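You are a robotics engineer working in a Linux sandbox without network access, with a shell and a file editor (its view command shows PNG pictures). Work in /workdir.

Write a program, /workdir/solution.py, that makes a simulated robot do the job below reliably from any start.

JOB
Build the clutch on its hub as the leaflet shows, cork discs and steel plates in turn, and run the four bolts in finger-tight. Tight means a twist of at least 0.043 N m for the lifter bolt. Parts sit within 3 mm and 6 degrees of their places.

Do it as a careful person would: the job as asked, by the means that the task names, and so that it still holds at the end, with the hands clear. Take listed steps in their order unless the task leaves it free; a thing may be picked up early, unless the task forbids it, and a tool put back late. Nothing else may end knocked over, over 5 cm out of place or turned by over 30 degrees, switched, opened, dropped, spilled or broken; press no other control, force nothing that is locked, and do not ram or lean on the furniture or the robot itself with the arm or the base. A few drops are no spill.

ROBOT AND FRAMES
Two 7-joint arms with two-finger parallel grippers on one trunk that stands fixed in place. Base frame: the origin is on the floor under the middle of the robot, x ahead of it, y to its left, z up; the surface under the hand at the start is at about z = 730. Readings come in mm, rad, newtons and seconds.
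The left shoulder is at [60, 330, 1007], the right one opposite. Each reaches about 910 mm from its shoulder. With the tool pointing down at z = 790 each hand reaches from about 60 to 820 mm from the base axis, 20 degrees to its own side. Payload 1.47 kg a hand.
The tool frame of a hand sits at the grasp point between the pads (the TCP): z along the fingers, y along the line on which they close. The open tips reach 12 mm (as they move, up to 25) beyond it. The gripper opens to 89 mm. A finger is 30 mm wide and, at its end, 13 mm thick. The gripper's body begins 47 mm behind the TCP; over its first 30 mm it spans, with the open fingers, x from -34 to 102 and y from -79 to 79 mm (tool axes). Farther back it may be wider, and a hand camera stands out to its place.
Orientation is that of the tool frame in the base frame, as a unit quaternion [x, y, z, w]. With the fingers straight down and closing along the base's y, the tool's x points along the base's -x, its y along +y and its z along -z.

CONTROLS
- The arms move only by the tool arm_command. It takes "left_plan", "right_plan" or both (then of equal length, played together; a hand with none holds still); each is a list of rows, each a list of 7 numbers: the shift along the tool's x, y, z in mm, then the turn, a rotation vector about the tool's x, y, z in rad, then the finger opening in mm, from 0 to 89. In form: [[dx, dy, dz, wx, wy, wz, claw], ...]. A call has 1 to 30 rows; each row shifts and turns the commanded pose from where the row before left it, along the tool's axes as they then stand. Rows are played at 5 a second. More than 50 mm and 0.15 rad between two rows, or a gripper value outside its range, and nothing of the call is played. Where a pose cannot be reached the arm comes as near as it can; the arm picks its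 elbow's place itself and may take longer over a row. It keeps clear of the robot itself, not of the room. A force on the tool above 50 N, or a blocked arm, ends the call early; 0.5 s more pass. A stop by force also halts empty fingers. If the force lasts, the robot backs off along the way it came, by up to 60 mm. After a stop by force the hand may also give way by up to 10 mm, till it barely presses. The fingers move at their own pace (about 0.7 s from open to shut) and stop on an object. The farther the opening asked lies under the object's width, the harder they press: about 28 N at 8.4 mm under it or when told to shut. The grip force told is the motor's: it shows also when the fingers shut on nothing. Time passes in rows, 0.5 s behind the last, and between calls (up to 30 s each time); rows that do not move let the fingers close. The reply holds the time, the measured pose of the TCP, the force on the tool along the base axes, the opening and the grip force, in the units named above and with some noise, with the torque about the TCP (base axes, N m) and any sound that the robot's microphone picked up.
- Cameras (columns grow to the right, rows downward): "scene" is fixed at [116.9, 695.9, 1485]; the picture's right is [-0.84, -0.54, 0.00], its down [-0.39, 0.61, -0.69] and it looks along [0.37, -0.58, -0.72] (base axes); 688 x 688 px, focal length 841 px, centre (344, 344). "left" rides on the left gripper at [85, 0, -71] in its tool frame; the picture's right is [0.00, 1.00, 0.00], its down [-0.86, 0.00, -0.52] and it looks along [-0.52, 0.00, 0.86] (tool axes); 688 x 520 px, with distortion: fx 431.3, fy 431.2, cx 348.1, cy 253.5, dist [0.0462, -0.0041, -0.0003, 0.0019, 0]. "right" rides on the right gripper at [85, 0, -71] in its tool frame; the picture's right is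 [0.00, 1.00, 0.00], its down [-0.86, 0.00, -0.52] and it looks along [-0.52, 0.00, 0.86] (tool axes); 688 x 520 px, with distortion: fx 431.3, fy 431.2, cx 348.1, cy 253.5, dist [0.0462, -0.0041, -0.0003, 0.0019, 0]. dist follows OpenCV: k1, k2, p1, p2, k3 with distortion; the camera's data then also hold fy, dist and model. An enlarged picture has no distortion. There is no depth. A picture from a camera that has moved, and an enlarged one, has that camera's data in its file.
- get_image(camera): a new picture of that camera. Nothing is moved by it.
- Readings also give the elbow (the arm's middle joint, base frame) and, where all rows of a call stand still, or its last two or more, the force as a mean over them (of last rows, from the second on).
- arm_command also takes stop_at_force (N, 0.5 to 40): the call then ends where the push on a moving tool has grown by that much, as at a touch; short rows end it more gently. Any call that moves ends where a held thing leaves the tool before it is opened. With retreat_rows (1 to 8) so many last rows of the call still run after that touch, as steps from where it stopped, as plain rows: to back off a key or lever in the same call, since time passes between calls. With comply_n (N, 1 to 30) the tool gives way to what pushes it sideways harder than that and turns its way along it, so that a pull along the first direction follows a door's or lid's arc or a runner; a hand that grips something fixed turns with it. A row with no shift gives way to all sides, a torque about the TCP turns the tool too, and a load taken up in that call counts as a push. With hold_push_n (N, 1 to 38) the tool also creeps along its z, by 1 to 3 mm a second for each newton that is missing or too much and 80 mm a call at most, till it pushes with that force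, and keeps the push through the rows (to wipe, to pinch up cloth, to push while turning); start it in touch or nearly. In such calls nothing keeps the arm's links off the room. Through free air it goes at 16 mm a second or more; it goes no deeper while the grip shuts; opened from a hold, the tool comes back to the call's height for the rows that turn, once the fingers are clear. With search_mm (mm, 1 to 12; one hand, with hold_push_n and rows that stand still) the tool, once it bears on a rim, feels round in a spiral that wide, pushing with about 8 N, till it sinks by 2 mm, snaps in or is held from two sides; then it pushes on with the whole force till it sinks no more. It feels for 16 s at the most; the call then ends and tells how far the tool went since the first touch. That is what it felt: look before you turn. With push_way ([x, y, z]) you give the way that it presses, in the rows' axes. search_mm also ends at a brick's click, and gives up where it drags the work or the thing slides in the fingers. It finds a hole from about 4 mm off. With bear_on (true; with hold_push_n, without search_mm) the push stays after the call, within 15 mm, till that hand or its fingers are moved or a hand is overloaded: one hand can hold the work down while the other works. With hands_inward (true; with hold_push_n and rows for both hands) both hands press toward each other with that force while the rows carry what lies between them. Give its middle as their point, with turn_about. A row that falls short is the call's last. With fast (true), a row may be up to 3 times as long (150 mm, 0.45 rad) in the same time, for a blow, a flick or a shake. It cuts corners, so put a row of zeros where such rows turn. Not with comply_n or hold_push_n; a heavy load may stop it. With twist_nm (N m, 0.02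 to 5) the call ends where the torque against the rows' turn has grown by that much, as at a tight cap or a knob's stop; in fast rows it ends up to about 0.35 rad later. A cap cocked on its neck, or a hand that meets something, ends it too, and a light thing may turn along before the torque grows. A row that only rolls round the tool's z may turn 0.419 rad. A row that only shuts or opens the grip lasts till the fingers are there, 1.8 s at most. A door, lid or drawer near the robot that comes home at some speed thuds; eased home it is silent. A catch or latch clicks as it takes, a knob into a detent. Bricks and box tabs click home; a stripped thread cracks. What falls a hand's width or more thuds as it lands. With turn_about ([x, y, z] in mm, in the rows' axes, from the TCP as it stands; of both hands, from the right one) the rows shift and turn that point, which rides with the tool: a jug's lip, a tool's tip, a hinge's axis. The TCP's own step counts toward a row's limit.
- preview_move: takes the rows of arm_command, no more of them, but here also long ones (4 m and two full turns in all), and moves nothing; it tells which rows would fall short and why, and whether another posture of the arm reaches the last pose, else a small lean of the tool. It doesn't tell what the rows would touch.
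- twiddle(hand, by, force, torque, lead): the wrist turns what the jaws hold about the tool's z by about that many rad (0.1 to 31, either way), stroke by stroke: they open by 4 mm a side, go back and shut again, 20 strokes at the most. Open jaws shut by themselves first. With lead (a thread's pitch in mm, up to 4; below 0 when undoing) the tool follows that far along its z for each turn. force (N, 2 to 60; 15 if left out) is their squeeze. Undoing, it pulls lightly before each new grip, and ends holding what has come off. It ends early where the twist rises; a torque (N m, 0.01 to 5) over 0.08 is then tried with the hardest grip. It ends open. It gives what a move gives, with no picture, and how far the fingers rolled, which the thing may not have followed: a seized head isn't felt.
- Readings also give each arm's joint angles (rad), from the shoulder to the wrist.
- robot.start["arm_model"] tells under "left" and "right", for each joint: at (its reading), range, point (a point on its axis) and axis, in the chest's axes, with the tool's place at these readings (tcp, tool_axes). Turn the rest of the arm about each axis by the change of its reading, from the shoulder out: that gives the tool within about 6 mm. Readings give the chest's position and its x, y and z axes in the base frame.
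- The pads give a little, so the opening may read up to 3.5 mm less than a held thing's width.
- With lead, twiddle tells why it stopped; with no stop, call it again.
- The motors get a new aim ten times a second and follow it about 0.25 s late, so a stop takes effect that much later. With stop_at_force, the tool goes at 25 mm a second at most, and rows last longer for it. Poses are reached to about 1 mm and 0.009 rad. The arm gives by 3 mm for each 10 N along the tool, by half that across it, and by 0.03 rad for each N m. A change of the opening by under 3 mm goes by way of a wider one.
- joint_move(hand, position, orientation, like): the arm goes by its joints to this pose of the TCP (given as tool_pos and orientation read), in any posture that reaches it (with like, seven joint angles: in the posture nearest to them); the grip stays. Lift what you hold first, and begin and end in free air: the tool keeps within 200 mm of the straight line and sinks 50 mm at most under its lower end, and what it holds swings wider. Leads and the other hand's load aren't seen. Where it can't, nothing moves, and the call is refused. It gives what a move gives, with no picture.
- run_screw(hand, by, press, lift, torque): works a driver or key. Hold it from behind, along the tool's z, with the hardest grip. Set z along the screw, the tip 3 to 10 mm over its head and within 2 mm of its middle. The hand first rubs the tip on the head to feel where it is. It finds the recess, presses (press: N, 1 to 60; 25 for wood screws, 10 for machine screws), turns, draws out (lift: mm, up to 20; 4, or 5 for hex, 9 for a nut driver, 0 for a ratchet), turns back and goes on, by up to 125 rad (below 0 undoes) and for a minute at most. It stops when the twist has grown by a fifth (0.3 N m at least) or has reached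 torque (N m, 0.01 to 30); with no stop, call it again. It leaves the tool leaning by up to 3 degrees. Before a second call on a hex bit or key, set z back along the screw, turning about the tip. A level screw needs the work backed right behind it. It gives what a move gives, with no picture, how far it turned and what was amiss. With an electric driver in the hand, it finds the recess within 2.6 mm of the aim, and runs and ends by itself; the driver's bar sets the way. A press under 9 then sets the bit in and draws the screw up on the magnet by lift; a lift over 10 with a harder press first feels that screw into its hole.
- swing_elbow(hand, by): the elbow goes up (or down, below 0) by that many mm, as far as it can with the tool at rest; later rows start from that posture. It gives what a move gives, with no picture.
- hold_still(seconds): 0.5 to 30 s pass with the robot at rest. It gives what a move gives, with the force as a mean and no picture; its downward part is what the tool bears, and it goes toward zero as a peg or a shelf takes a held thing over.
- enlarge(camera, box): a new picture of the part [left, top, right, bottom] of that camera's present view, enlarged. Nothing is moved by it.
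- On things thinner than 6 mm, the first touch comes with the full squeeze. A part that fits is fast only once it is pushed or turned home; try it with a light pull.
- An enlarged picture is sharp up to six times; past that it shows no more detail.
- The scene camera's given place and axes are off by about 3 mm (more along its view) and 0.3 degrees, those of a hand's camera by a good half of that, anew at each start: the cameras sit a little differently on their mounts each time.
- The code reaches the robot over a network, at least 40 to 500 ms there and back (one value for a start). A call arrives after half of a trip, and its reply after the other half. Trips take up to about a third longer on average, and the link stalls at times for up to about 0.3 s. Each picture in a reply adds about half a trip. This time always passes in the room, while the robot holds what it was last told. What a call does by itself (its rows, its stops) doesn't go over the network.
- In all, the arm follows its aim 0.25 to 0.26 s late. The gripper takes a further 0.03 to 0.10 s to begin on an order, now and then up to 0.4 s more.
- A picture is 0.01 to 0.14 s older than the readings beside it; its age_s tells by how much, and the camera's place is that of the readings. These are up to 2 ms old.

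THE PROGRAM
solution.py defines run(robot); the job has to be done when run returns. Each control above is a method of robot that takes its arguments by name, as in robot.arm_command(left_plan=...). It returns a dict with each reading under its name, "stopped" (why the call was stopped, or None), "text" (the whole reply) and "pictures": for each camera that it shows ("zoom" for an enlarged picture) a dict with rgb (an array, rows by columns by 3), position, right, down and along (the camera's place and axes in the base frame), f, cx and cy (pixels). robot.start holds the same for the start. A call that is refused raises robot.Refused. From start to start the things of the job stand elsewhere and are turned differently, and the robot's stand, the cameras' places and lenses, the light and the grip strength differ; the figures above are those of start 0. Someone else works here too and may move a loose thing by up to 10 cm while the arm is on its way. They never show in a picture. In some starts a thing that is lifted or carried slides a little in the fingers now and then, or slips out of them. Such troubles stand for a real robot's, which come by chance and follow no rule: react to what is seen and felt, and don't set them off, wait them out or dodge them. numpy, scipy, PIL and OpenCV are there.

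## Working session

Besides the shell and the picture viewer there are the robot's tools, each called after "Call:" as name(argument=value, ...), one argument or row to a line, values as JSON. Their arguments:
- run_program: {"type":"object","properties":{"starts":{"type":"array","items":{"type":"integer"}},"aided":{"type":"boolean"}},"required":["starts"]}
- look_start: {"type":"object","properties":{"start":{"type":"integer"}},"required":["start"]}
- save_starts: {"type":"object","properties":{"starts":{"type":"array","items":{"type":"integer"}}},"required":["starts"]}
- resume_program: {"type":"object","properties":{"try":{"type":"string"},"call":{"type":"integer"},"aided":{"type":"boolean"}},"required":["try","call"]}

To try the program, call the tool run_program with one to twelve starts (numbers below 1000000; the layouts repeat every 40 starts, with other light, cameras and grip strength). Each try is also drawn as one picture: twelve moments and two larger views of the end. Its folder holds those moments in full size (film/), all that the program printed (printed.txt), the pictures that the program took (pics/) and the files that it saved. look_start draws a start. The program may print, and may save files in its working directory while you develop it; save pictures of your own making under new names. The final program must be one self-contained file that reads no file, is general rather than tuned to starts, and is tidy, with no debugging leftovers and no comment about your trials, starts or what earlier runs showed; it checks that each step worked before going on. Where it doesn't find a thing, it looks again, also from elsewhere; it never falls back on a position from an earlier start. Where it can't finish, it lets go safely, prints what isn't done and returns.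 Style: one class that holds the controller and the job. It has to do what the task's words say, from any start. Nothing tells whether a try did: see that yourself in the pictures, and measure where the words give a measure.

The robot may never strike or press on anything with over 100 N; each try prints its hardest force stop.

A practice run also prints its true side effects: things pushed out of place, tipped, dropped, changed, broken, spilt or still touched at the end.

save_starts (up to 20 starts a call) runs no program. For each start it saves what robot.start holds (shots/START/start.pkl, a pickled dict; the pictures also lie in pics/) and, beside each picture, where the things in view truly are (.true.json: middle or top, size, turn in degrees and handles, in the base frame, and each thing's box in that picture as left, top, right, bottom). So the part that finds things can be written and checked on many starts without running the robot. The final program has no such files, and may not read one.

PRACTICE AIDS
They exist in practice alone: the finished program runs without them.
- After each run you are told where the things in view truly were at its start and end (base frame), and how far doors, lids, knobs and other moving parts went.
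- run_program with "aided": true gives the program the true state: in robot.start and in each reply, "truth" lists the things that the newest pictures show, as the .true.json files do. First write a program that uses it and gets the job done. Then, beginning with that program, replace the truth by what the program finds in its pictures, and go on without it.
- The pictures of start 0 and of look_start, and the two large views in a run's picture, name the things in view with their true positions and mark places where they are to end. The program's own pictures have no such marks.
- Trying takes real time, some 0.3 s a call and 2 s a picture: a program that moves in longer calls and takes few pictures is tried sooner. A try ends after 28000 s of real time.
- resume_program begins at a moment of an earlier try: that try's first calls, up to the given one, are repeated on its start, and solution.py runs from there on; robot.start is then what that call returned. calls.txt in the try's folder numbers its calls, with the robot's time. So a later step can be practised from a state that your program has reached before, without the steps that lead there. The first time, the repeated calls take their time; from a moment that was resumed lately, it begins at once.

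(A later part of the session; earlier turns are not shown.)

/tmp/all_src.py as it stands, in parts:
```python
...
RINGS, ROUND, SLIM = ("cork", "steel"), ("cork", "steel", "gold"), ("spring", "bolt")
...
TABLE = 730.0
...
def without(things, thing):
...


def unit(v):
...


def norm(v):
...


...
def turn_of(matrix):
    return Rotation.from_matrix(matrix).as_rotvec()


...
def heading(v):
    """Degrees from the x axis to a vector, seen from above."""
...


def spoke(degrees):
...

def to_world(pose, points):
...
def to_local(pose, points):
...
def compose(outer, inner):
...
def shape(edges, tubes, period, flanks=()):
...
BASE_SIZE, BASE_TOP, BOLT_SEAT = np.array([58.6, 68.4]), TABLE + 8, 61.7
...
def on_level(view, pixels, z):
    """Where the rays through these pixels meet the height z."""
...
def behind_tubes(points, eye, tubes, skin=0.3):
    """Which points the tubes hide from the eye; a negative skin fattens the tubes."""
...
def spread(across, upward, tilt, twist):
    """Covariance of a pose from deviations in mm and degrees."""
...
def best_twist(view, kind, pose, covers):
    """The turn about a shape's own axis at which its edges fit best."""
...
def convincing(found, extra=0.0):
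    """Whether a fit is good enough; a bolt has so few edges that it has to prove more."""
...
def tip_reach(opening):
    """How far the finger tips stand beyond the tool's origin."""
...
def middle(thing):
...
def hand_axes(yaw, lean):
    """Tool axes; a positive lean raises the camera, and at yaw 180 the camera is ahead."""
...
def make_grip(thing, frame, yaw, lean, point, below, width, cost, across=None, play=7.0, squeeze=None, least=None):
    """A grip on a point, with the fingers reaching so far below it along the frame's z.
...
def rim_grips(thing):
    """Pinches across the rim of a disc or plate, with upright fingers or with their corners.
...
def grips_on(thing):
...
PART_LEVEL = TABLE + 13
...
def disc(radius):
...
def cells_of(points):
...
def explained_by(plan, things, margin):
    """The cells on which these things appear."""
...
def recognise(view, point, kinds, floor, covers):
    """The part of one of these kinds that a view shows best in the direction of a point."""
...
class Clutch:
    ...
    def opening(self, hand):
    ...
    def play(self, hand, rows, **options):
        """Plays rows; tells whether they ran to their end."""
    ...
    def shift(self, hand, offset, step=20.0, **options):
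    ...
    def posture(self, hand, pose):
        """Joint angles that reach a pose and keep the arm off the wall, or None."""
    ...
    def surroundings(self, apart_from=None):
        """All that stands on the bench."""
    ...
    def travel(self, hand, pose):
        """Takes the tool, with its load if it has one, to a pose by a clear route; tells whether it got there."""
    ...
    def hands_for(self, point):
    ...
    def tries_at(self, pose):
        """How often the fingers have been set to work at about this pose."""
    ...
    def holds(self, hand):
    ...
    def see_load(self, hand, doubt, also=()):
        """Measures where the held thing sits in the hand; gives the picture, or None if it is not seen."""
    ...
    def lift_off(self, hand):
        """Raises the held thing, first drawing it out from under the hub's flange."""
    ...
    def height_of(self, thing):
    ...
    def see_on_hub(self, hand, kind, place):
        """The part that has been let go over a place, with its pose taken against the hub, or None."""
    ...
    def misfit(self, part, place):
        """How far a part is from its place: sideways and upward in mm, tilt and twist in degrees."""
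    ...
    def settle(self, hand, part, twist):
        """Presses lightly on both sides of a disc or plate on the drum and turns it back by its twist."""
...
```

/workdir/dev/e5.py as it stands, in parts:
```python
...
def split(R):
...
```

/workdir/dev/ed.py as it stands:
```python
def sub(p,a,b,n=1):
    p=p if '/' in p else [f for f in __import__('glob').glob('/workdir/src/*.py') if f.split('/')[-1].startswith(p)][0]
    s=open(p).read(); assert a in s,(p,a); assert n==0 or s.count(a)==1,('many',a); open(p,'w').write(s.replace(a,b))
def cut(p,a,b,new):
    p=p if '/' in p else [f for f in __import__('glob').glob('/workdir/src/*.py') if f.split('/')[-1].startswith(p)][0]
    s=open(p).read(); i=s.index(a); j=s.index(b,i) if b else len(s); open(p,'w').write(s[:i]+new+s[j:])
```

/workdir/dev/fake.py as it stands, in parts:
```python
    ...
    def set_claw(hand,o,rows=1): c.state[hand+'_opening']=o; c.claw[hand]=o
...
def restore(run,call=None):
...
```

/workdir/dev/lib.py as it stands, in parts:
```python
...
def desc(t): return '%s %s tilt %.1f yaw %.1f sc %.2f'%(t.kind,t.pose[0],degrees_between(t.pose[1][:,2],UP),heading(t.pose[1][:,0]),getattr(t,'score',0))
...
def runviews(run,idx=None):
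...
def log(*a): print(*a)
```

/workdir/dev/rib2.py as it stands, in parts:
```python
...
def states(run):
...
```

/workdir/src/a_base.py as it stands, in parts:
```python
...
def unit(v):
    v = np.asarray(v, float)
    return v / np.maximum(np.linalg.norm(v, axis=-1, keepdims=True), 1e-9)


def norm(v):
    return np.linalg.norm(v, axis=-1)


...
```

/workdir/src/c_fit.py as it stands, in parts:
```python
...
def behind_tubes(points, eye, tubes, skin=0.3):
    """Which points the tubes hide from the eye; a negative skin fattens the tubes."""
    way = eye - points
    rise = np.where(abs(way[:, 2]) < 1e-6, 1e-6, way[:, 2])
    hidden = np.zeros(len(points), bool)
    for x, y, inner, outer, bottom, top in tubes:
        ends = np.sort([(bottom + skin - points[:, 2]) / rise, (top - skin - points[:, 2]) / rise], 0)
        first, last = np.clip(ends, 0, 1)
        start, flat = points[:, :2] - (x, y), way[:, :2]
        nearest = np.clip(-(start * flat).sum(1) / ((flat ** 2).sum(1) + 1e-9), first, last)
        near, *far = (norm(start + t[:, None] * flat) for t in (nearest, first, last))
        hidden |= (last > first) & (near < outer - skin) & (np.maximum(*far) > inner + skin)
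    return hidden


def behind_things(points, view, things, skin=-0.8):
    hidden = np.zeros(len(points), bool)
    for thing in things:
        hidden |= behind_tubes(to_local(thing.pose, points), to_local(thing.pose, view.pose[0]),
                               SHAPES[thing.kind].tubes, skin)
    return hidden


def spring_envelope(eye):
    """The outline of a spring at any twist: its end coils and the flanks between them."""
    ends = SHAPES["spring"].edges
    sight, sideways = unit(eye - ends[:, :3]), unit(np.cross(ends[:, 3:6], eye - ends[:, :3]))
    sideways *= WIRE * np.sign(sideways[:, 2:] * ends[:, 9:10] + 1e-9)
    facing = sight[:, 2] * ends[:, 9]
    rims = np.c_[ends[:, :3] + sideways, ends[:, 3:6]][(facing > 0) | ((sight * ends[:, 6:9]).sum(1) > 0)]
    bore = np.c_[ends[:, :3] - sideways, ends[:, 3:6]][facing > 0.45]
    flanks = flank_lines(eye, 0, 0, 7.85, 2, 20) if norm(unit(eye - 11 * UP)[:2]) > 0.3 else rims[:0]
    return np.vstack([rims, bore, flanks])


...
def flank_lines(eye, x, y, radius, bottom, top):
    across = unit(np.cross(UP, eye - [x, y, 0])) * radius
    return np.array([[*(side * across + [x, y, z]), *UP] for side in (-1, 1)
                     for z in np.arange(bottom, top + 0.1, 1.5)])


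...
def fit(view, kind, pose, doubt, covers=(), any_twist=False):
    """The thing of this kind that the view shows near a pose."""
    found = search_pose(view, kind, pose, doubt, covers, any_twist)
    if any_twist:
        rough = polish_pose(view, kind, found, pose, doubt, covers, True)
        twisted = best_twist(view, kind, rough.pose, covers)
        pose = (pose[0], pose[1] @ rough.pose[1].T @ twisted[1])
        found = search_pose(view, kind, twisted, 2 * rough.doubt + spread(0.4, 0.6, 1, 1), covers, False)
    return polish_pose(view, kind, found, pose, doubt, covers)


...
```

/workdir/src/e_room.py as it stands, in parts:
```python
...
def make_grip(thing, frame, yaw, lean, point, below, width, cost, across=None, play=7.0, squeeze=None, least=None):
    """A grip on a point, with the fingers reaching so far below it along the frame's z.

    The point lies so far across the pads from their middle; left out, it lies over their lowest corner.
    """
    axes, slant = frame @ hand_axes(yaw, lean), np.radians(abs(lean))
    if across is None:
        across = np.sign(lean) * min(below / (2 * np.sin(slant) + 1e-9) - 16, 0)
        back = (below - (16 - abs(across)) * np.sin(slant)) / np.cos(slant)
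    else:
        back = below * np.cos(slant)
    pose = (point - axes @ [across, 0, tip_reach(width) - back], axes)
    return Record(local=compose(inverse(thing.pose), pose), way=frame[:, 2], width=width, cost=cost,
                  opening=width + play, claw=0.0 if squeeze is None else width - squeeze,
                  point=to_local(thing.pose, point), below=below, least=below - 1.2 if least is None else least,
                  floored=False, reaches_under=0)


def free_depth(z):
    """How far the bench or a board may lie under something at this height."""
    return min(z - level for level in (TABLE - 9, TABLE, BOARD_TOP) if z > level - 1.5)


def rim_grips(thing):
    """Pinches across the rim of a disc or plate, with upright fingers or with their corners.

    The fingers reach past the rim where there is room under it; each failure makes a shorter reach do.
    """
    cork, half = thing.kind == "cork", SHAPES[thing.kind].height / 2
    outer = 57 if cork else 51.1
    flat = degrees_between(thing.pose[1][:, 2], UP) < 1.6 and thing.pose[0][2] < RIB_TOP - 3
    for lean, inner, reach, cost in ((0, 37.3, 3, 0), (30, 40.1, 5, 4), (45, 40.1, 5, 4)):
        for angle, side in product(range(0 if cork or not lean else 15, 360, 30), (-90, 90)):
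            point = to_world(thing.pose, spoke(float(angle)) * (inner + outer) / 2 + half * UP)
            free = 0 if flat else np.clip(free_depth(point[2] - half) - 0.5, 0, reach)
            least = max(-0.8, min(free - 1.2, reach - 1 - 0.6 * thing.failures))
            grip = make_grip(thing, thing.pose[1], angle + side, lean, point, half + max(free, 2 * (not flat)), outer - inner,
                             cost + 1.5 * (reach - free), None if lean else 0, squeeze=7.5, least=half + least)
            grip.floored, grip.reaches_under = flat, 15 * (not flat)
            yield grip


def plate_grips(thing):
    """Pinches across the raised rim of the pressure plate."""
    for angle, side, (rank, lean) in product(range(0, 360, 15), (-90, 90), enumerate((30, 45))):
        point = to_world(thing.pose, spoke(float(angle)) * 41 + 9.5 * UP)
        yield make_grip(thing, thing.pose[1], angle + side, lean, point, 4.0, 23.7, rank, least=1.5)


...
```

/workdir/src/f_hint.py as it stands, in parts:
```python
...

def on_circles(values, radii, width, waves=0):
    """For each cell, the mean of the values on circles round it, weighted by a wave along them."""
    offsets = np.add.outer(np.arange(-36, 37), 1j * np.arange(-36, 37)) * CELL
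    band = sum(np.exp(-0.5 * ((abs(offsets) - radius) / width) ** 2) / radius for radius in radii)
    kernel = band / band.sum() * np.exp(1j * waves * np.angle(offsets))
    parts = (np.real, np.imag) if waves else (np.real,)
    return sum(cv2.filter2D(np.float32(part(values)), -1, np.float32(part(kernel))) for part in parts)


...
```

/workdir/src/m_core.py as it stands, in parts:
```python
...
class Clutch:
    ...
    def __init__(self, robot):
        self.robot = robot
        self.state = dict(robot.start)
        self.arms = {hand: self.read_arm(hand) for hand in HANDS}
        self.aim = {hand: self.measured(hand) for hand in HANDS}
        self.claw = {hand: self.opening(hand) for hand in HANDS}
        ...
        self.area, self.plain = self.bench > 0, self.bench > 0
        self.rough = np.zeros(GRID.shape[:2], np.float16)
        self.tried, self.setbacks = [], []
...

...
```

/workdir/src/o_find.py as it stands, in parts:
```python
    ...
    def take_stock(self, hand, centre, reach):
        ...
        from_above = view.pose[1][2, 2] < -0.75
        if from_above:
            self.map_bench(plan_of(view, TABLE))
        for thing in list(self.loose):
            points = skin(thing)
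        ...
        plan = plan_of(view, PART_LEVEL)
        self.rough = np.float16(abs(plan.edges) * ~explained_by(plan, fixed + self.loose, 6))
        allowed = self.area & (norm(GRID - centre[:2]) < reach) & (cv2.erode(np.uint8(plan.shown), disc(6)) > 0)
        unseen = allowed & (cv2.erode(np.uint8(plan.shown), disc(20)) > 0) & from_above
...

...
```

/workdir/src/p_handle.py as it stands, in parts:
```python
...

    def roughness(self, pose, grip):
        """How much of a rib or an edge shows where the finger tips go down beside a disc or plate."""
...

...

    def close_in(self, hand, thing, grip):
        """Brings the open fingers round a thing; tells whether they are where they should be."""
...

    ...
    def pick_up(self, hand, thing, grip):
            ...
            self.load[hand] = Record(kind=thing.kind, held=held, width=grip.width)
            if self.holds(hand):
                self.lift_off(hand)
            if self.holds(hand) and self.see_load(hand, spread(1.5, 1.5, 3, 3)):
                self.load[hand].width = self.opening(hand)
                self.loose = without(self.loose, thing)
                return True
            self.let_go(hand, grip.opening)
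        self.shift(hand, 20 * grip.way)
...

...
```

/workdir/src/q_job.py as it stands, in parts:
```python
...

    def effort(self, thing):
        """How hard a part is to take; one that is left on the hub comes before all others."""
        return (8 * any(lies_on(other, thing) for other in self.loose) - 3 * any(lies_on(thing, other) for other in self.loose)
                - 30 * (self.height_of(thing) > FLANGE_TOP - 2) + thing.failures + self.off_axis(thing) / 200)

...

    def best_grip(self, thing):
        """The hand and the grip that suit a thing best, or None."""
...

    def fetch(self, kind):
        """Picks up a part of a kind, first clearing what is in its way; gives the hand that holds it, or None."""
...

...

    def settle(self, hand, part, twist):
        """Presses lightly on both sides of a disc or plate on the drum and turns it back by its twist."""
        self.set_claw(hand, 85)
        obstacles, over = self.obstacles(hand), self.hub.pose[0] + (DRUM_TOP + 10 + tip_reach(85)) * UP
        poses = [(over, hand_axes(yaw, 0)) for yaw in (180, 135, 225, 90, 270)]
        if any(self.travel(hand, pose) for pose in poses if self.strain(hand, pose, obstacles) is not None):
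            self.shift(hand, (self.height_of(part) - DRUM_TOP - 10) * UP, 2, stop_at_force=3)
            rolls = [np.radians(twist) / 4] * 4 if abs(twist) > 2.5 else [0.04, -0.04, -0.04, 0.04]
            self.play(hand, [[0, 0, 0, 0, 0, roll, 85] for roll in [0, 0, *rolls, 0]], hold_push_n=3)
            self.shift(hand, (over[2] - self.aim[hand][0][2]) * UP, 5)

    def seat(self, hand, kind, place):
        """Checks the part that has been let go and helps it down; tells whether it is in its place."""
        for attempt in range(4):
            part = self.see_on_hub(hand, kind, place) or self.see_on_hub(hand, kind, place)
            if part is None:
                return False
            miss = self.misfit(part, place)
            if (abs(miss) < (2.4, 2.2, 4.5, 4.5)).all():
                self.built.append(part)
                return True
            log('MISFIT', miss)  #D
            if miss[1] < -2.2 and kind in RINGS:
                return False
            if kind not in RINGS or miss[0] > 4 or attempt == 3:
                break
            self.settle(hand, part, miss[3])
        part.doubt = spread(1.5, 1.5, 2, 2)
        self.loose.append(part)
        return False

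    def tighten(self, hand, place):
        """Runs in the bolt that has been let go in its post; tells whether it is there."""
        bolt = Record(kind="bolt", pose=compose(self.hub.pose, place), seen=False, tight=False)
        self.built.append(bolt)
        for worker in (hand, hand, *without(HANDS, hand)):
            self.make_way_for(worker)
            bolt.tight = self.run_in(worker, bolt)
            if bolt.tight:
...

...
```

View /workdir/view/a.png

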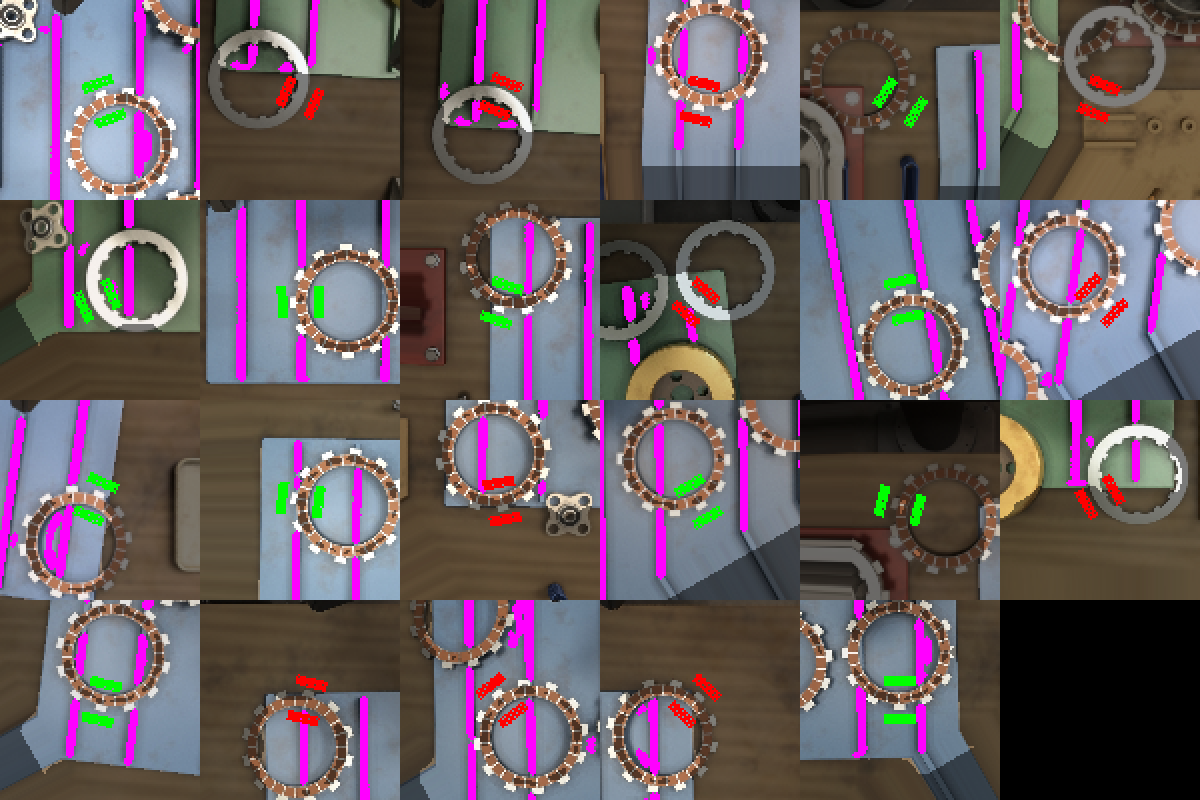

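```bash
cd /workdir/dev; python3 - <<'EOF'
from ed import *
sub('a_base','''    return np.linalg.norm(v, axis=-1)''','''    return np.sqrt(np.einsum("...i,...i->...", v, v))''')
sub('a_base','''    return v / np.maximum(np.linalg.norm(v, axis=-1, keepdims=True), 1e-9)''','''    return v / np.maximum(norm(v), 1e-9)[..., None]''')
cut('c_fit','''    way = eye - points
    rise =''','def spring_envelope','''    way = eye - points
    x, y, inner, outer, bottom, top = tubes.T[..., None]
    rise = np.where(abs(way[:, 2]) < 1e-6, 1e-6, way[:, 2])
    ends = np.clip((np.array([bottom + skin, top - skin]) - points[:, 2]) / rise, 0, 1)
    first, last = ends.min(0), ends.max(0)
    start, flat = points[:, 0] - x + 1j * (points[:, 1] - y), way[:, 0] + 1j * way[:, 1] + 1e-6
    near, *far = (abs(start + t * flat) for t in (np.clip(-(start / flat).real, first, last), first, last))
    return ((last > first) & (near < outer - skin) & (np.maximum(*far) > inner + skin)).any(0)


def behind_things(points, view, things, skin=-0.8):
    hidden, centre = np.zeros(len(points), bool), points.mean(0)
    sight, size = unit(view.pose[0] - centre), norm(points - centre).max()
    for thing in things:
        model, offset = SHAPES[thing.kind], thing.pose[0] - centre
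        if norm(offset - sight * (offset @ sight)) < size + np.hypot(model.radius, model.height):
            hidden |= behind_tubes(to_local(thing.pose, points), to_local(thing.pose, view.pose[0]), model.tubes, skin)
    return hidden


''')
sub('c_fit','''        twisted = best_twist(''','''        if rough.score < 0.6 * LIKELY:
            return rough
        twisted = best_twist(''')
sub('c_fit','''    return np.array([[*(side * across + [x, y, z]), *UP] for side in (-1, 1)
                     for z in np.arange(bottom, top + 0.1, 1.5)])''','''    axis = np.outer(np.arange(bottom, top + 0.1, 1.5), UP) + [x, y, 0]
    return np.c_[np.vstack([axis - across, axis + across]), np.tile(UP, (2 * len(axis), 1))]''')
sub('f_hint','''def on_circles(''','''def ground_in(plan, things):
    """For each cell the height of the bench, a board or a rib; ribs show as thin light lines."""
    bare = plan.shown & ~explained_by(plan, things, 3)
    painted, wooden = (cv2.GaussianBlur(np.float32(mask & bare), (0, 0), 2)
                       for mask in (plan.yellow | plan.green | plan.blue | plan.navy, plan.wood))
    board = painted > wooden
    lines = cv2.morphologyEx(np.where(bare, plan.light, plan.light.max()), cv2.MORPH_TOPHAT, disc(4)) * bare
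    lines = np.uint8(lines > np.where(cv2.erode(np.uint8(board), disc(4)), 0.06, 0.16))
    _, labels, sizes, _ = cv2.connectedComponentsWithStats(lines)
    ribs = cv2.dilate(lines * (sizes[labels, cv2.CC_STAT_AREA] > 5), disc(2)) > 0
    return np.select([ribs, board], [RIB_TOP, BOARD_TOP], TABLE)


def on_circles(''')
sub('o_find','''        self.rough = np.float16(abs(plan.edges) * ~explained_by(plan, fixed + self.loose, 6))
''','''        if from_above:
            self.ground = np.where(plan.shown, ground_in(plan, fixed + self.loose), self.ground)
''')
sub('m_core','self.rough = np.zeros(GRID.shape[:2], np.float16)','self.ground = np.full(GRID.shape[:2], TABLE)')
cut('e_room','def free_depth','def plate_grips','''def rim_grips(thing):
    """Pinches across the rim of a disc or plate, with upright fingers or with their corners.

    The farther the fingers reach past the rim, the surer the grip; the last resort is to feel for what lies under it.
    """
    cork, half = thing.kind == "cork", SHAPES[thing.kind].height / 2
    outer = 57 if cork else 51.1
    for lean, reach, cost in ((0, 3, 0), (30, 5, 3), (45, 5, 3), (0, 1.7, 3), (45, 2.7, 6), (0, -0.5, 7), (30, -0.5, 12)):
        inner, least = 40.1 if lean else 37.3, max(-0.8, reach - 1.2 - 0.5 * thing.failures)
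        for angle, side in product(range(15 if lean and not cork else 0, 360, 30), (-90, 90)):
            point = to_world(thing.pose, spoke(float(angle)) * (inner + outer) / 2 + half * UP)
            grip = make_grip(thing, thing.pose[1], angle + side, lean, point, half + reach, outer - inner, cost,
                             None if lean else 0, squeeze=7.5, least=half + least)
            grip.floored = reach < 0
            yield grip


''')
sub('e_room','floored=False, reaches_under=0)','floored=False)')
cut('p_handle','    def roughness','    def close_in','''    def clash(self, pose, opening):
        """How far the finger tips at this pose would be in a rib, a board or the bench."""
        tips = to_world(pose, [(x, side * (opening / 2 + y), tip_reach(opening))
                               for x, y, side in product(range(-15, 16, 2), (1, 3, 5, 7, 9), (-1, 1))])
        return (self.ground[cells_of(tips)] - tips[:, 2]).max()

    def best_grip(self, thing):
        """The hand and the grip that suit a thing best, or None."""
        obstacles, over_hub = self.surroundings(thing), (self.hub.pose[0] + 100 * UP, hand_axes(180, 0))
        handicaps = {hand: 2 * rank + 2 * (self.posture(hand, over_hub) is None) + 3 * self.setbacks.count((hand, thing.kind))
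                     for rank, hand in enumerate(self.hands_for(middle(thing)))}
        grips = [(grip, compose(thing.pose, grip.local)) for grip in grips_on(thing)]
        grips = [(grip.cost + 4 * self.tries_at(pose) + 3 * np.clip(self.clash(pose, grip.opening) + 0.3, 0, 3), grip, pose)
                 for grip, pose in grips]
        least, best = np.inf, None
        for cost, grip, pose in sorted(grips, key=itemgetter(0)):
            if cost + min(handicaps.values()) >= least:
                break
            room = self.room(pose, obstacles, grip.opening, grip.width)
            cost += 0 if grip.floored else 1.2 * max(0, 4 - room)
            stops = [(pose[0] + HOVER * grip.way + z * UP, pose[1]) for z in (0, 25, 60, 100)]
            for hand, handicap in handicaps.items():
                strain = self.strain(hand, pose, obstacles) if room > -0.3 and cost + handicap < least else None
                if strain is not None and cost + handicap + strain < least and all(
                        self.room(stop, obstacles, grip.opening) > min(room, 2) - 0.5
                        and self.strain(hand, stop, obstacles) is not None for stop in stops):
                    least, best = cost + handicap + strain, (hand, grip)
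                    note = ('grip', hand, thing.kind, 'cost %.1f room %.1f' % (least, room), 'at', to_world(thing.pose, grip.point), 'below %.1f width %.1f clash %.1f' % (grip.below, grip.width, self.clash(pose, grip.opening)), 'z', pose[1][:, 2])  #D
        if best: log(*note)  #D
        return best

''')
cut('q_job','    def best_grip','    def fetch','')
sub('p_handle','''            if self.holds(hand):
                self.lift_off(hand)
            if self.holds(hand) and self.see_load(hand, spread(1.5, 1.5, 3, 3)):
                self.load[hand].width = self.opening(hand)
                self.loose = without(self.loose, thing)
                return True
''','''            if self.holds(hand) and self.opening(hand) < grip.width + 2:
                self.lift_off(hand)
                if self.holds(hand) and self.see_load(hand, spread(1.5, 1.5, 3, 3)):
                    self.load[hand].width = self.opening(hand)
                    self.loose = without(self.loose, thing)
                    return True
''')
cut('q_job','    def settle','    def tighten','''    def settle(self, hand, part, twist):
        """Presses lightly on both sides of a disc or plate on the drum and turns it back by its twist.

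        One finger meets its high side first and draws it outward, off the rim of the drum.
        """
        self.set_claw(hand, 85)
        high = heading(-part.pose[1][:, 2])
        obstacles, over = self.obstacles(hand), self.hub.pose[0] + (DRUM_TOP + 14 + tip_reach(85)) * UP
        poses = [(over, hand_axes(high + side + aside, 0)) for aside, side in product((0, 25, -25), (90, -90))]
        if any(self.travel(hand, pose) for pose in poses if self.strain(hand, pose, obstacles) is not None):
            self.shift(hand, (self.height_of(part) - DRUM_TOP - 14) * UP, 2, stop_at_force=3)
            x, y, _ = 0.5 * spoke(high) @ self.aim[hand][1]
            rolls = [np.radians(twist) / 4] * 4 if abs(twist) > 2.5 else [0.04, -0.04, -0.04, 0.04]
            rows = [(x, y, 0)] * 3 + [(0, 0, roll) for roll in rolls] + [(-x, -y, 0)] * 3
            self.play(hand, [[dx, dy, 0, 0, 0, roll, 85] for dx, dy, roll in rows], hold_push_n=3)
            self.shift(hand, (over[2] - self.aim[hand][0][2]) * UP, 5)

    def seat(self, hand, kind, place):
        """Checks the part that has been let go and helps it down; tells whether it is in its place."""
        for attempt in range(7):
            part = self.see_on_hub(hand, kind, place) or self.see_on_hub(hand, kind, place)
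            if part is None:
                return False
            miss = self.misfit(part, place)
            if (abs(miss) < (2.4, 2.2, 4.5, 4.5)).all():
                self.built.append(part)
                return True
            log('MISFIT', miss)  #D
            if miss[1] < -2.2 and kind in RINGS:
                return False
            if kind not in RINGS or miss[0] > 4 or attempt == 6:
                break
            self.settle(hand, part, miss[3])
        part.doubt = spread(1.5, 1.5, 2, 2)
        self.loose.append(part)
        return False

''')
sub('q_job','''                - 30 * (self.height_of(thing) > FLANGE_TOP - 2) + thing.failures''','''                - 1000 * self.is_on_hub(thing) + thing.failures''')
sub('q_job','''    def effort(''','''    def is_on_hub(self, thing):
        return self.height_of(thing) > FLANGE_TOP - 2

    def effort(''')
EOF
cat > /tmp/p.py <<'EOF'
from fake import *
import cProfile,pstats,lib
lib.log=lambda *a:0
V=runviews('058_start44',[17,18,19,20]); v=V[18]
c=restore('058_start44',116)
pt=on_level(v,v.centre,PART_LEVEL)
p=cProfile.Profile(); p.enable(); t=time.time(); f=recognise(v,pt,('bolt',),TABLE+3,[c.hub]); print(time.time()-t,desc(f)); 
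for t in c.loose: t0=time.time(); g=c.best_grip(t); print(t.kind,g is not None,round(time.time()-t0,2),end='; ')
p.disable(); pstats.Stats(p).sort_stats('tottime').print_stats(6)
EOF
OPENBLAS_NUM_THREADS=1 python3 - < /tmp/p.py | cut -c1-400; grep -E "hint bolt" ../runs/058_start44/log.txt | awk '{print $1,$4,$5,$6,$7,$8,$NF}' | head -32 | paste - - | cut -c1-150
```

```text
0.12238740921020508 bolt [ 359.15 -103.89  733.  ] tilt 0.0 yaw 0.0 sc 0.00
gold True 1.24; steel True 0.54; spring True 0.8; spring True 0.9; bolt True 0.32; steel True 0.31; spring True 0.48; spring True 0.74; bolt True 0.29; steel True 0.49; cork True 0.38; cork True 0.33; star True 0.23; bolt True 0.27; bolt True 0.21; cork True 0.33; cork True 0.37;          1966423 function calls (1966410 primitive calls) in 8.350 seconds

   Ordered by: internal time
   List reduced from 260 to 6 due to restriction <6>

   ncalls  tottime  percall  cumtime  percall filename:lineno(function)
   469820    0.944    0.000    0.944    0.000 /tmp/all_src.py:516(tip_reach)
     5049    0.810    0.000    1.503    0.000 /tmp/all_src.py:577(arm_chain)
    28703    0.589    0.000    0.589    0.000 {method 'reduce' of 'numpy.ufunc' objects}
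    41121    0.476    0.000    0.476    0.000 {Rodrigues}
     2911    0.370    0.000    1.820    0.001 /tmp/all_src.py:1438(clash)
     3639    0.363    0.000    1.246    0.000 /tmp/all_src.py:54(turn_of)


[19/13] [ 474.98 -127.82] proof 0.53 0.69	[20/14] [416.27 53.55] proof 0.18 bolt 0.41
[21/15] [343.05 30.19] proof 0.25 bolt 0.48	[22/16] [326. 47.] proof 0.34 bolt 0.42
[23/17] [423.5 81. ] proof 0.34 0.37	[24/18] [367. 25.] proof 0.31 bolt 0.45
[34/27] [ 678.25 -142.45] proof 0.46 0.64	[40/32] [ 588. -297.25] proof 0.00 0.48
[41/33] [ 538. -290.] proof 0.03 0.50	[46/37] [ 482.71 -284.5 ] proof 0.52
[47/38] [ 392.92 -274.77] proof 0.01 0.51	[48/39] [ 451. -222.] proof 0.01 0.31
[61/50] [375.68 317.14] proof 0.27 bolt 0.45	[62/51] [401.81 320.71] proof 0.20 bolt 0.37
[63/52] [385.55 218.64] proof 0.01 bolt 0.37	[64/53] [351.23 324.92] proof 0.22 bolt 0.38
[65/54] [422. 333.] proof 0.32 bolt 0.43	[73/61] [671.51 158. ] proof 0.55 0.71
[74/62] [685.75 199.55] proof 0.48 bolt 0.60	[75/63] [653.48 305.78] proof 0.25 bolt 0.39
[76/64] [678.24 317.76] proof 0.17 bolt 0.46	[77/65] [628.1 306.7] proof 0.18 bolt 0.39
[78/66] [722.67 122.67] proof 0.26 bolt 0.30	[86/73] [423.19 334. ] proof 0.19 0.37
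[87/74] [435.46 360.08] proof 0.25 bolt 0.39	[88/75] [434. 387.] proof 0.21 bolt 0.34
[89/76] [419.9 408.86] proof 0.26 bolt 0.39	[90/77] [727.2 132. ] proof 0.16 0.31
[91/78] [403.6 319. ] proof 0.28 0.40	[122/101] [383.03 212.27] proof 0.08 bolt 0.24
[146/112] [ 535.27 -230.12] proof 0.00 0.46	
```

```bash
cd /workdir/dev; python3 - <<'EOF'
from ed import *
sub('a_base','return Rotation.from_matrix(matrix).as_rotvec()','return cv2.Rodrigues(matrix)[0].ravel()')
cut('p_handle','''        tips = to_world(pose, [(x, side''','''        return (self.ground''','''        x, y = np.mgrid[-15:16:2, -9:10:2].reshape(2, -1)
        tips = to_world(pose, np.c_[x, y + np.sign(y) * opening / 2, np.full(len(x), tip_reach(opening))])
''')
EOF
cat > reg.py <<'EOF'
from rib2 import *
import lib
bad=0;n=0;T=0;TF=0;nf=0
for run in sorted(os.path.basename(p) for p in glob.glob('/workdir/runs/058*'))[:8]:
    L=open(f'/workdir/runs/{run}/log.txt').read().split('\n'); S=states(run); jobs=[]
    for l,nx in zip(L,L[1:]):
        if 'STEP' in l: break
        m=re.match(r'\[(\d+)/(\d+)\]   hint (\w+) \[(.*?)\]',l)
        if m: jobs.append((int(m[1]),int(m[2]),m[3],np.array(m[4].split()+[PART_LEVEL],float),'NEW' in nx,l))
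    V=runviews(run,[j[1] for j in jobs])
    for call,pic,kind,pt,new,l in jobs:
        if kind=='cork' or not new and nf>25: continue
        d=pickle.loads(zlib.decompress([s for k,s in S if k<=call][-1])); hub=d['hub']
        on_base=(abs(to_local(hub.pose,pt)[:2])<BASE_SIZE).all()
        t=time.time(); f=recognise(V[pic],pt,(kind,),BASE_TOP if on_base or kind not in SLIM else TABLE+3,[hub]); t=time.time()-t
        if new:
            n+=1;T+=t
            if not convincing(f,0.06): print(run,l,'NOW',desc(f),f.proof)
        else: nf+=1;TF+=t
print(n,T/n,nf,TF/nf)
EOF
OPENBLAS_NUM_THREADS=1 python3 reg.py; cd ..; grep -h "NO TRAVEL" runs/058_start{45,51}/log.txt | cut -c1-120;  grep -E "STEP|grip |close in|shut|MISFIT|LOST|NO TR|SHOVE|PARK|GONE|NEW|STOP" runs/058_start50/log.txt | awk '/STEP 1/{f=1} f' | sed 's/0000000000*[0-9]//' | cut -c1-130 | awk '/NO TRAVEL/{n++; if(n%6!=1) next} 1' | head -50
```

```text
058_start44 [60/49]   hint star [412. 186.] proof 0.75 star [412.44 183.93 739.2 ] tilt 12.0 yaw -2.4 sc 0.78 NOW star [411.63 187.14 738.  ] tilt 0.0 yaw 0.0 sc 0.00 0.0
058_start45 [44/35]   hint star [ 500. -280.] proof 0.45 star [ 500.32 -280.85  738.64] tilt 0.4 yaw -34.4 sc 0.47 NOW star [ 499.89 -278.7   738.  ] tilt 0.0 yaw 0.0 sc 0.00 0.0
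058_start45 [54/43]   hint star [376.  68.] proof 0.78 star [376.01  68.85 732.84] tilt 6.9 yaw -30.3 sc 0.80 NOW star [375.52  68.95 738.  ] tilt 0.0 yaw 0.0 sc 0.00 0.0
058_start47 [34/26]   hint star [ 574. -470.] proof 0.60 star [ 575.26 -468.78  737.85] tilt 12.6 yaw 10.5 sc 0.66 NOW star [ 573.3  -469.26  738.  ] tilt 0.0 yaw 0.0 sc 0.00 0.0
058_start50 [18/12]   hint star [ 282. -270.] proof 0.65 star [ 284.36 -269.17  736.83] tilt 14.1 yaw -16.9 sc 0.71 NOW star [ 281.4  -269.36  738.  ] tilt 0.0 yaw 0.0 sc 0.00 0.0
058_start51 [31/24]   hint star [ 594. -240.] proof 0.75 star [ 592.14 -239.98  737.86] tilt 17.3 yaw -9.7 sc 0.78 NOW star [ 593.65 -239.26  738.  ] tilt 0.0 yaw 0.0 sc 0.00 0.0
058_start51 [50/41]   hint star [ 416. -280.] proof 0.52 star [ 415.06 -281.67  740.21] tilt 0.1 yaw -28.0 sc 0.55 NOW star [ 415.79 -278.7   738.  ] tilt 0.0 yaw 0.0 sc 0.00 0.0
058_start54 [33/26]   hint star [ 478. -146.] proof 0.78 star [ 479.94 -146.89  738.11] tilt 0.1 yaw 5.9 sc 0.80 NOW star [ 477.16 -144.84  738.  ] tilt 0.0 yaw 0.0 sc 0.00 0.0
058_start54 [41/33]   hint star [ 528. -388.] proof 0.49 star [ 529.19 -390.05  740.84] tilt 0.3 yaw -40.6 sc 0.53 NOW star [ 527.31 -386.86  738.  ] tilt 0.0 yaw 0.0 sc 0.00 0.0
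058_start54 [53/44]   hint star [ 532. -388.] proof 0.48 star [ 529.85 -389.56  741.48] tilt 0.5 yaw 139.3 sc 0.50 NOW star [ 531.98 -386.86  738.  ] tilt 0.0 yaw 0.0 sc 0.00 0.0
058_start56 [16/10]   hint star [ 298. -162.] proof 0.75 star [ 298.45 -162.55  737.47] tilt 3.2 yaw -41.4 sc 0.76 NOW star [ 297.59 -161.19  738.  ] tilt 0.0 yaw 0.0 sc 0.00 0.0
058_start56 [30/22]   hint star [ 464. -322.] proof 0.49 star [ 464.21 -323.22  738.96] tilt 6.5 yaw -48.3 sc 0.52 NOW star [ 463.42 -320.96  738.  ] tilt 0.0 yaw 0.0 sc 0.00 0.0
058_start57 [18/12]   hint star [ 444. -228.] proof 0.46 star [ 443.74 -229.21  736.89] tilt 9.8 yaw -44.3 sc 0.47 NOW star [ 443.87 -227.24  738.  ] tilt 0.0 yaw 0.0 sc 0.00 0.0
058_start57 [67/55]   hint star [584. 190.] proof 0.70 star [581.6  190.2  734.01] tilt 10.0 yaw 0.7 sc 0.75 NOW star [583.62 191.3  738.  ] tilt 0.0 yaw 0.0 sc 0.00 0.0
76 1.1349668126357229 26 3.906996782009418
[137/99] NO TRAVEL left [ 352.85 -271.38  777.85] [ 0.17  0.   -0.99] [-0.7  -0.7  -0.12]
[169/111] NO TRAVEL left [ 363.85 -228.97  779.63] [ 0.17  0.   -0.99] [ 0.25 -0.97  0.04]
[217/128] NO TRAVEL left [ 358.18 -253.53  778.4 ] [ 0.18  0.   -0.98] [-0.25 -0.97 -0.05]
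[161/113] NO TRAVEL left [ 331.21 -314.29  779.2 ] [ 0.14  0.05 -0.99] [ 0.79 -0.61  0.08]
[140/99] STEP 1 steel 293.2 cpu 199
[149/106] grip left star cost 1.3 room 2.9 at [ 283.72 -270.35  739.53] below 2 width 46.4 rough 0.26 z [ 0.19  0.16 -0.97] of 23
[152/106] NO TRAVEL left [ 276.78 -276.11  774.99] [ 0.19  0.16 -0.97] [-0.25 -0.95 -0.2 ]
[160/113] grip left star cost 2.3 room 2.1 at [ 283.9  -270.07  738.86] below 2 width 46.4 rough 0.14 z [ 0.19  0.16 -0.97] of 23
[171/120] grip left star cost 2.9 room 2.4 at [ 284.34 -269.47  738.88] below 2 width 59.6 rough 0.36 z [ 0.19  0.16 -0.97] of 23
[182/127] grip left star cost 4.3 room 1.3 at [ 284.22 -270.2   739.25] below 2 width 59.6 rough 0.19 z [ 0.19  0.16 -0.97] of 22
[182/127] SHOVE left star [ 284.7  -269.8   736.82] tilt 14.2 yaw -16.8 sc 0.71 rel [ -96.32 -195.65    2.7 ] way [ 0.64 -0.77  0.
[198/132] GONE star [ 330.98 -324.96  736.82] tilt 14.2 yaw -16.8 sc 0.71
[199/133] NEW steel [ 371.83 -279.09  738.39] tilt 5.0 yaw -11.1 sc 0.80
[200/134] NEW steel [ 349.62 -216.94  735.63] tilt 7.6 yaw -13.1 sc 0.83
[201/135] NEW star [ 321.77 -328.59  734.46] tilt 8.9 yaw -39.9 sc 0.85
[211/141] GONE steel [ 331.25 -183.81  740.74] tilt 6.8 yaw 13.3 sc 0.69
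[212/142] GONE steel [ 303.21 -203.29  740.9 ] tilt 10.3 yaw -15.8 sc 0.67
[226/153] NO TRAVEL left [ 430.  470. 1000.] [ 0.  0. -1.] [ 1. -0.  0.]
[234/160] grip right steel cost 15.6 room 1.4 at [ 365.09 -211.19  740.79] below 4.2854041148334545 width 11.0 rough 0.28 z [ 0.49
[234/160] grip left steel cost 8.4 room 2.2 at [ 353.52 -289.18  745.48] below 6.0 width 11.0 rough 0.12 z [ 0.56  0.12 -0.82] of 
[241/162]   close in [-0.1  -0.23  4.89] depth 1.2 of 6.0 aside 0.7 push 6.2
[250/162] NO TRAVEL left [ 252.95 -222.02  875.9 ] [ 0.56 -0.19 -0.81] [ 0.68 -0.46  0.57]
[252/162] grip right steel cost 15.9 room 0.7 at [ 366.03 -211.85  739.51] below 3.0112600773727536 width 11.0 rough 0.12 z [ 0.49
[252/162] grip left steel cost 10.3 room 0.5 at [ 354.81 -289.84  744.91] below 6.0 width 11.0 rough 0.10 z [-0.58 -0.33 -0.75] of
[259/162] NO TRAVEL right [ 433.07 -202.94  864.25] [-0.6  -0.33 -0.73] [-0.23 -0.8   0.55]
[264/162] grip right steel cost 15.9 room 0.7 at [ 366.03 -211.85  739.51] below 3.0112600773727536 width 11.0 rough 0.12 z [ 0.49
[264/162] grip left steel cost 10.8 room -0.2 at [ 302.8  -274.51  737.87] below 3.0 width 13.8 rough 0.12 z [ 0.11 -0.08 -0.99] o
[265/162] NO TRAVEL right [ 430. -368. 1000.] [ 0.  0. -1.] [ 1. -0.  0.]
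[271/164]   close in [ 0.86 -0.63  0.92] depth 2.2 of 3.0 aside 0.3 push -0.7
[272/164]   shut 15.7 24.8 [0.0, 0.3, 0.8]
[281/165] arm_command STOP stopped in row 29 (left hand): touch
[281/165] PARKED steel [ 331.72 -244.78  739.15] tilt 7.7 yaw 6.5 sc 0.00
[284/165] NO TRAVEL left [ 430.  470. 1000.] [ 0.  0. -1.] [ 1. -0.  0.]
[299/172] grip right steel cost 20.5 room 4.1 at [ 357.39 -206.11  739.02] below 3.0 width 11.0 rough 0.64 z [ 0.5  -0.36 -0.79] o
[299/172] grip left steel cost 10.9 room 4.4 at [ 306.13 -281.52  740.65] below 4.153300447378911 width 11.0 rough 0.22 z [ 0.5  -
[305/174]   close in [0.45 0.48 0.35] depth 3.8 of 4.2 aside 0.6 push 0.1
[306/174]   shut 13.9 25.7 [0.2, 0.3, 0.3]
[310/175] joint_move STOP stopped (left hand): the held thing left the tool
[322/180] GONE star [ 320.41 -325.92  734.8 ] tilt 8.9 yaw -37.5 sc 0.85
[323/181] NEW steel [ 322.04 -264.62  736.6 ] tilt 7.4 yaw 0.5 sc 0.74
[324/182] NEW star [ 313.83 -331.64  733.55] tilt 6.9 yaw -43.1 sc 0.63
[324/182] grip left steel cost 7.8 room 11.0 at [ 284.01 -287.    733.73] below 3.226443095679201 width 13.8 rough 0.44 z [ 0.12 -
[333/187] grip left steel cost 8.1 room 11.0 at [ 283.21 -287.16  733.6 ] below 3.096373543702157 width 13.8 rough 0.18 z [ 0.13 -
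[342/192] grip right steel cost 10.6 room -0.2 at [ 343.81 -226.19  739.35] below 3.0 width 13.8 rough 0.10 z [ 0.14 -0.04 -0.99] 
[342/192] grip left steel cost 8.4 room -0.2 at [ 343.81 -226.19  739.35] below 3.0 width 13.8 rough 0.10 z [ 0.14 -0.04 -0.99] of
[348/194]   close in [ 0.42  1.33 -0.02] depth 3.0 of 3.0 aside 1.4 push 1.9
[349/194]   shut 14.2 16.4 [-0.1, 0.0, 0.6]
[359/197] STEP 2 cork 720.3 cpu 391
[366/201] grip left cork cost 4.5 room 16.1 at [372.65  54.34 745.51] below 4.5 width 19.7 rough 0.29 z [ 0.1   0.   -0.99] of 31
[366/201] grip right cork cost 4.3 room 29.7 at [372.65  54.34 745.51] below 4.5 width 19.7 rough 0.29 z [ 0.1   0.   -0.99] of 39
[371/203]   close in [0.13 0.37 0.85] depth 3.7 of 4.5 aside 0.1 push 0.4
[372/203]   shut 19.8 16.3 [0.1, 0.0, -1.0]
```

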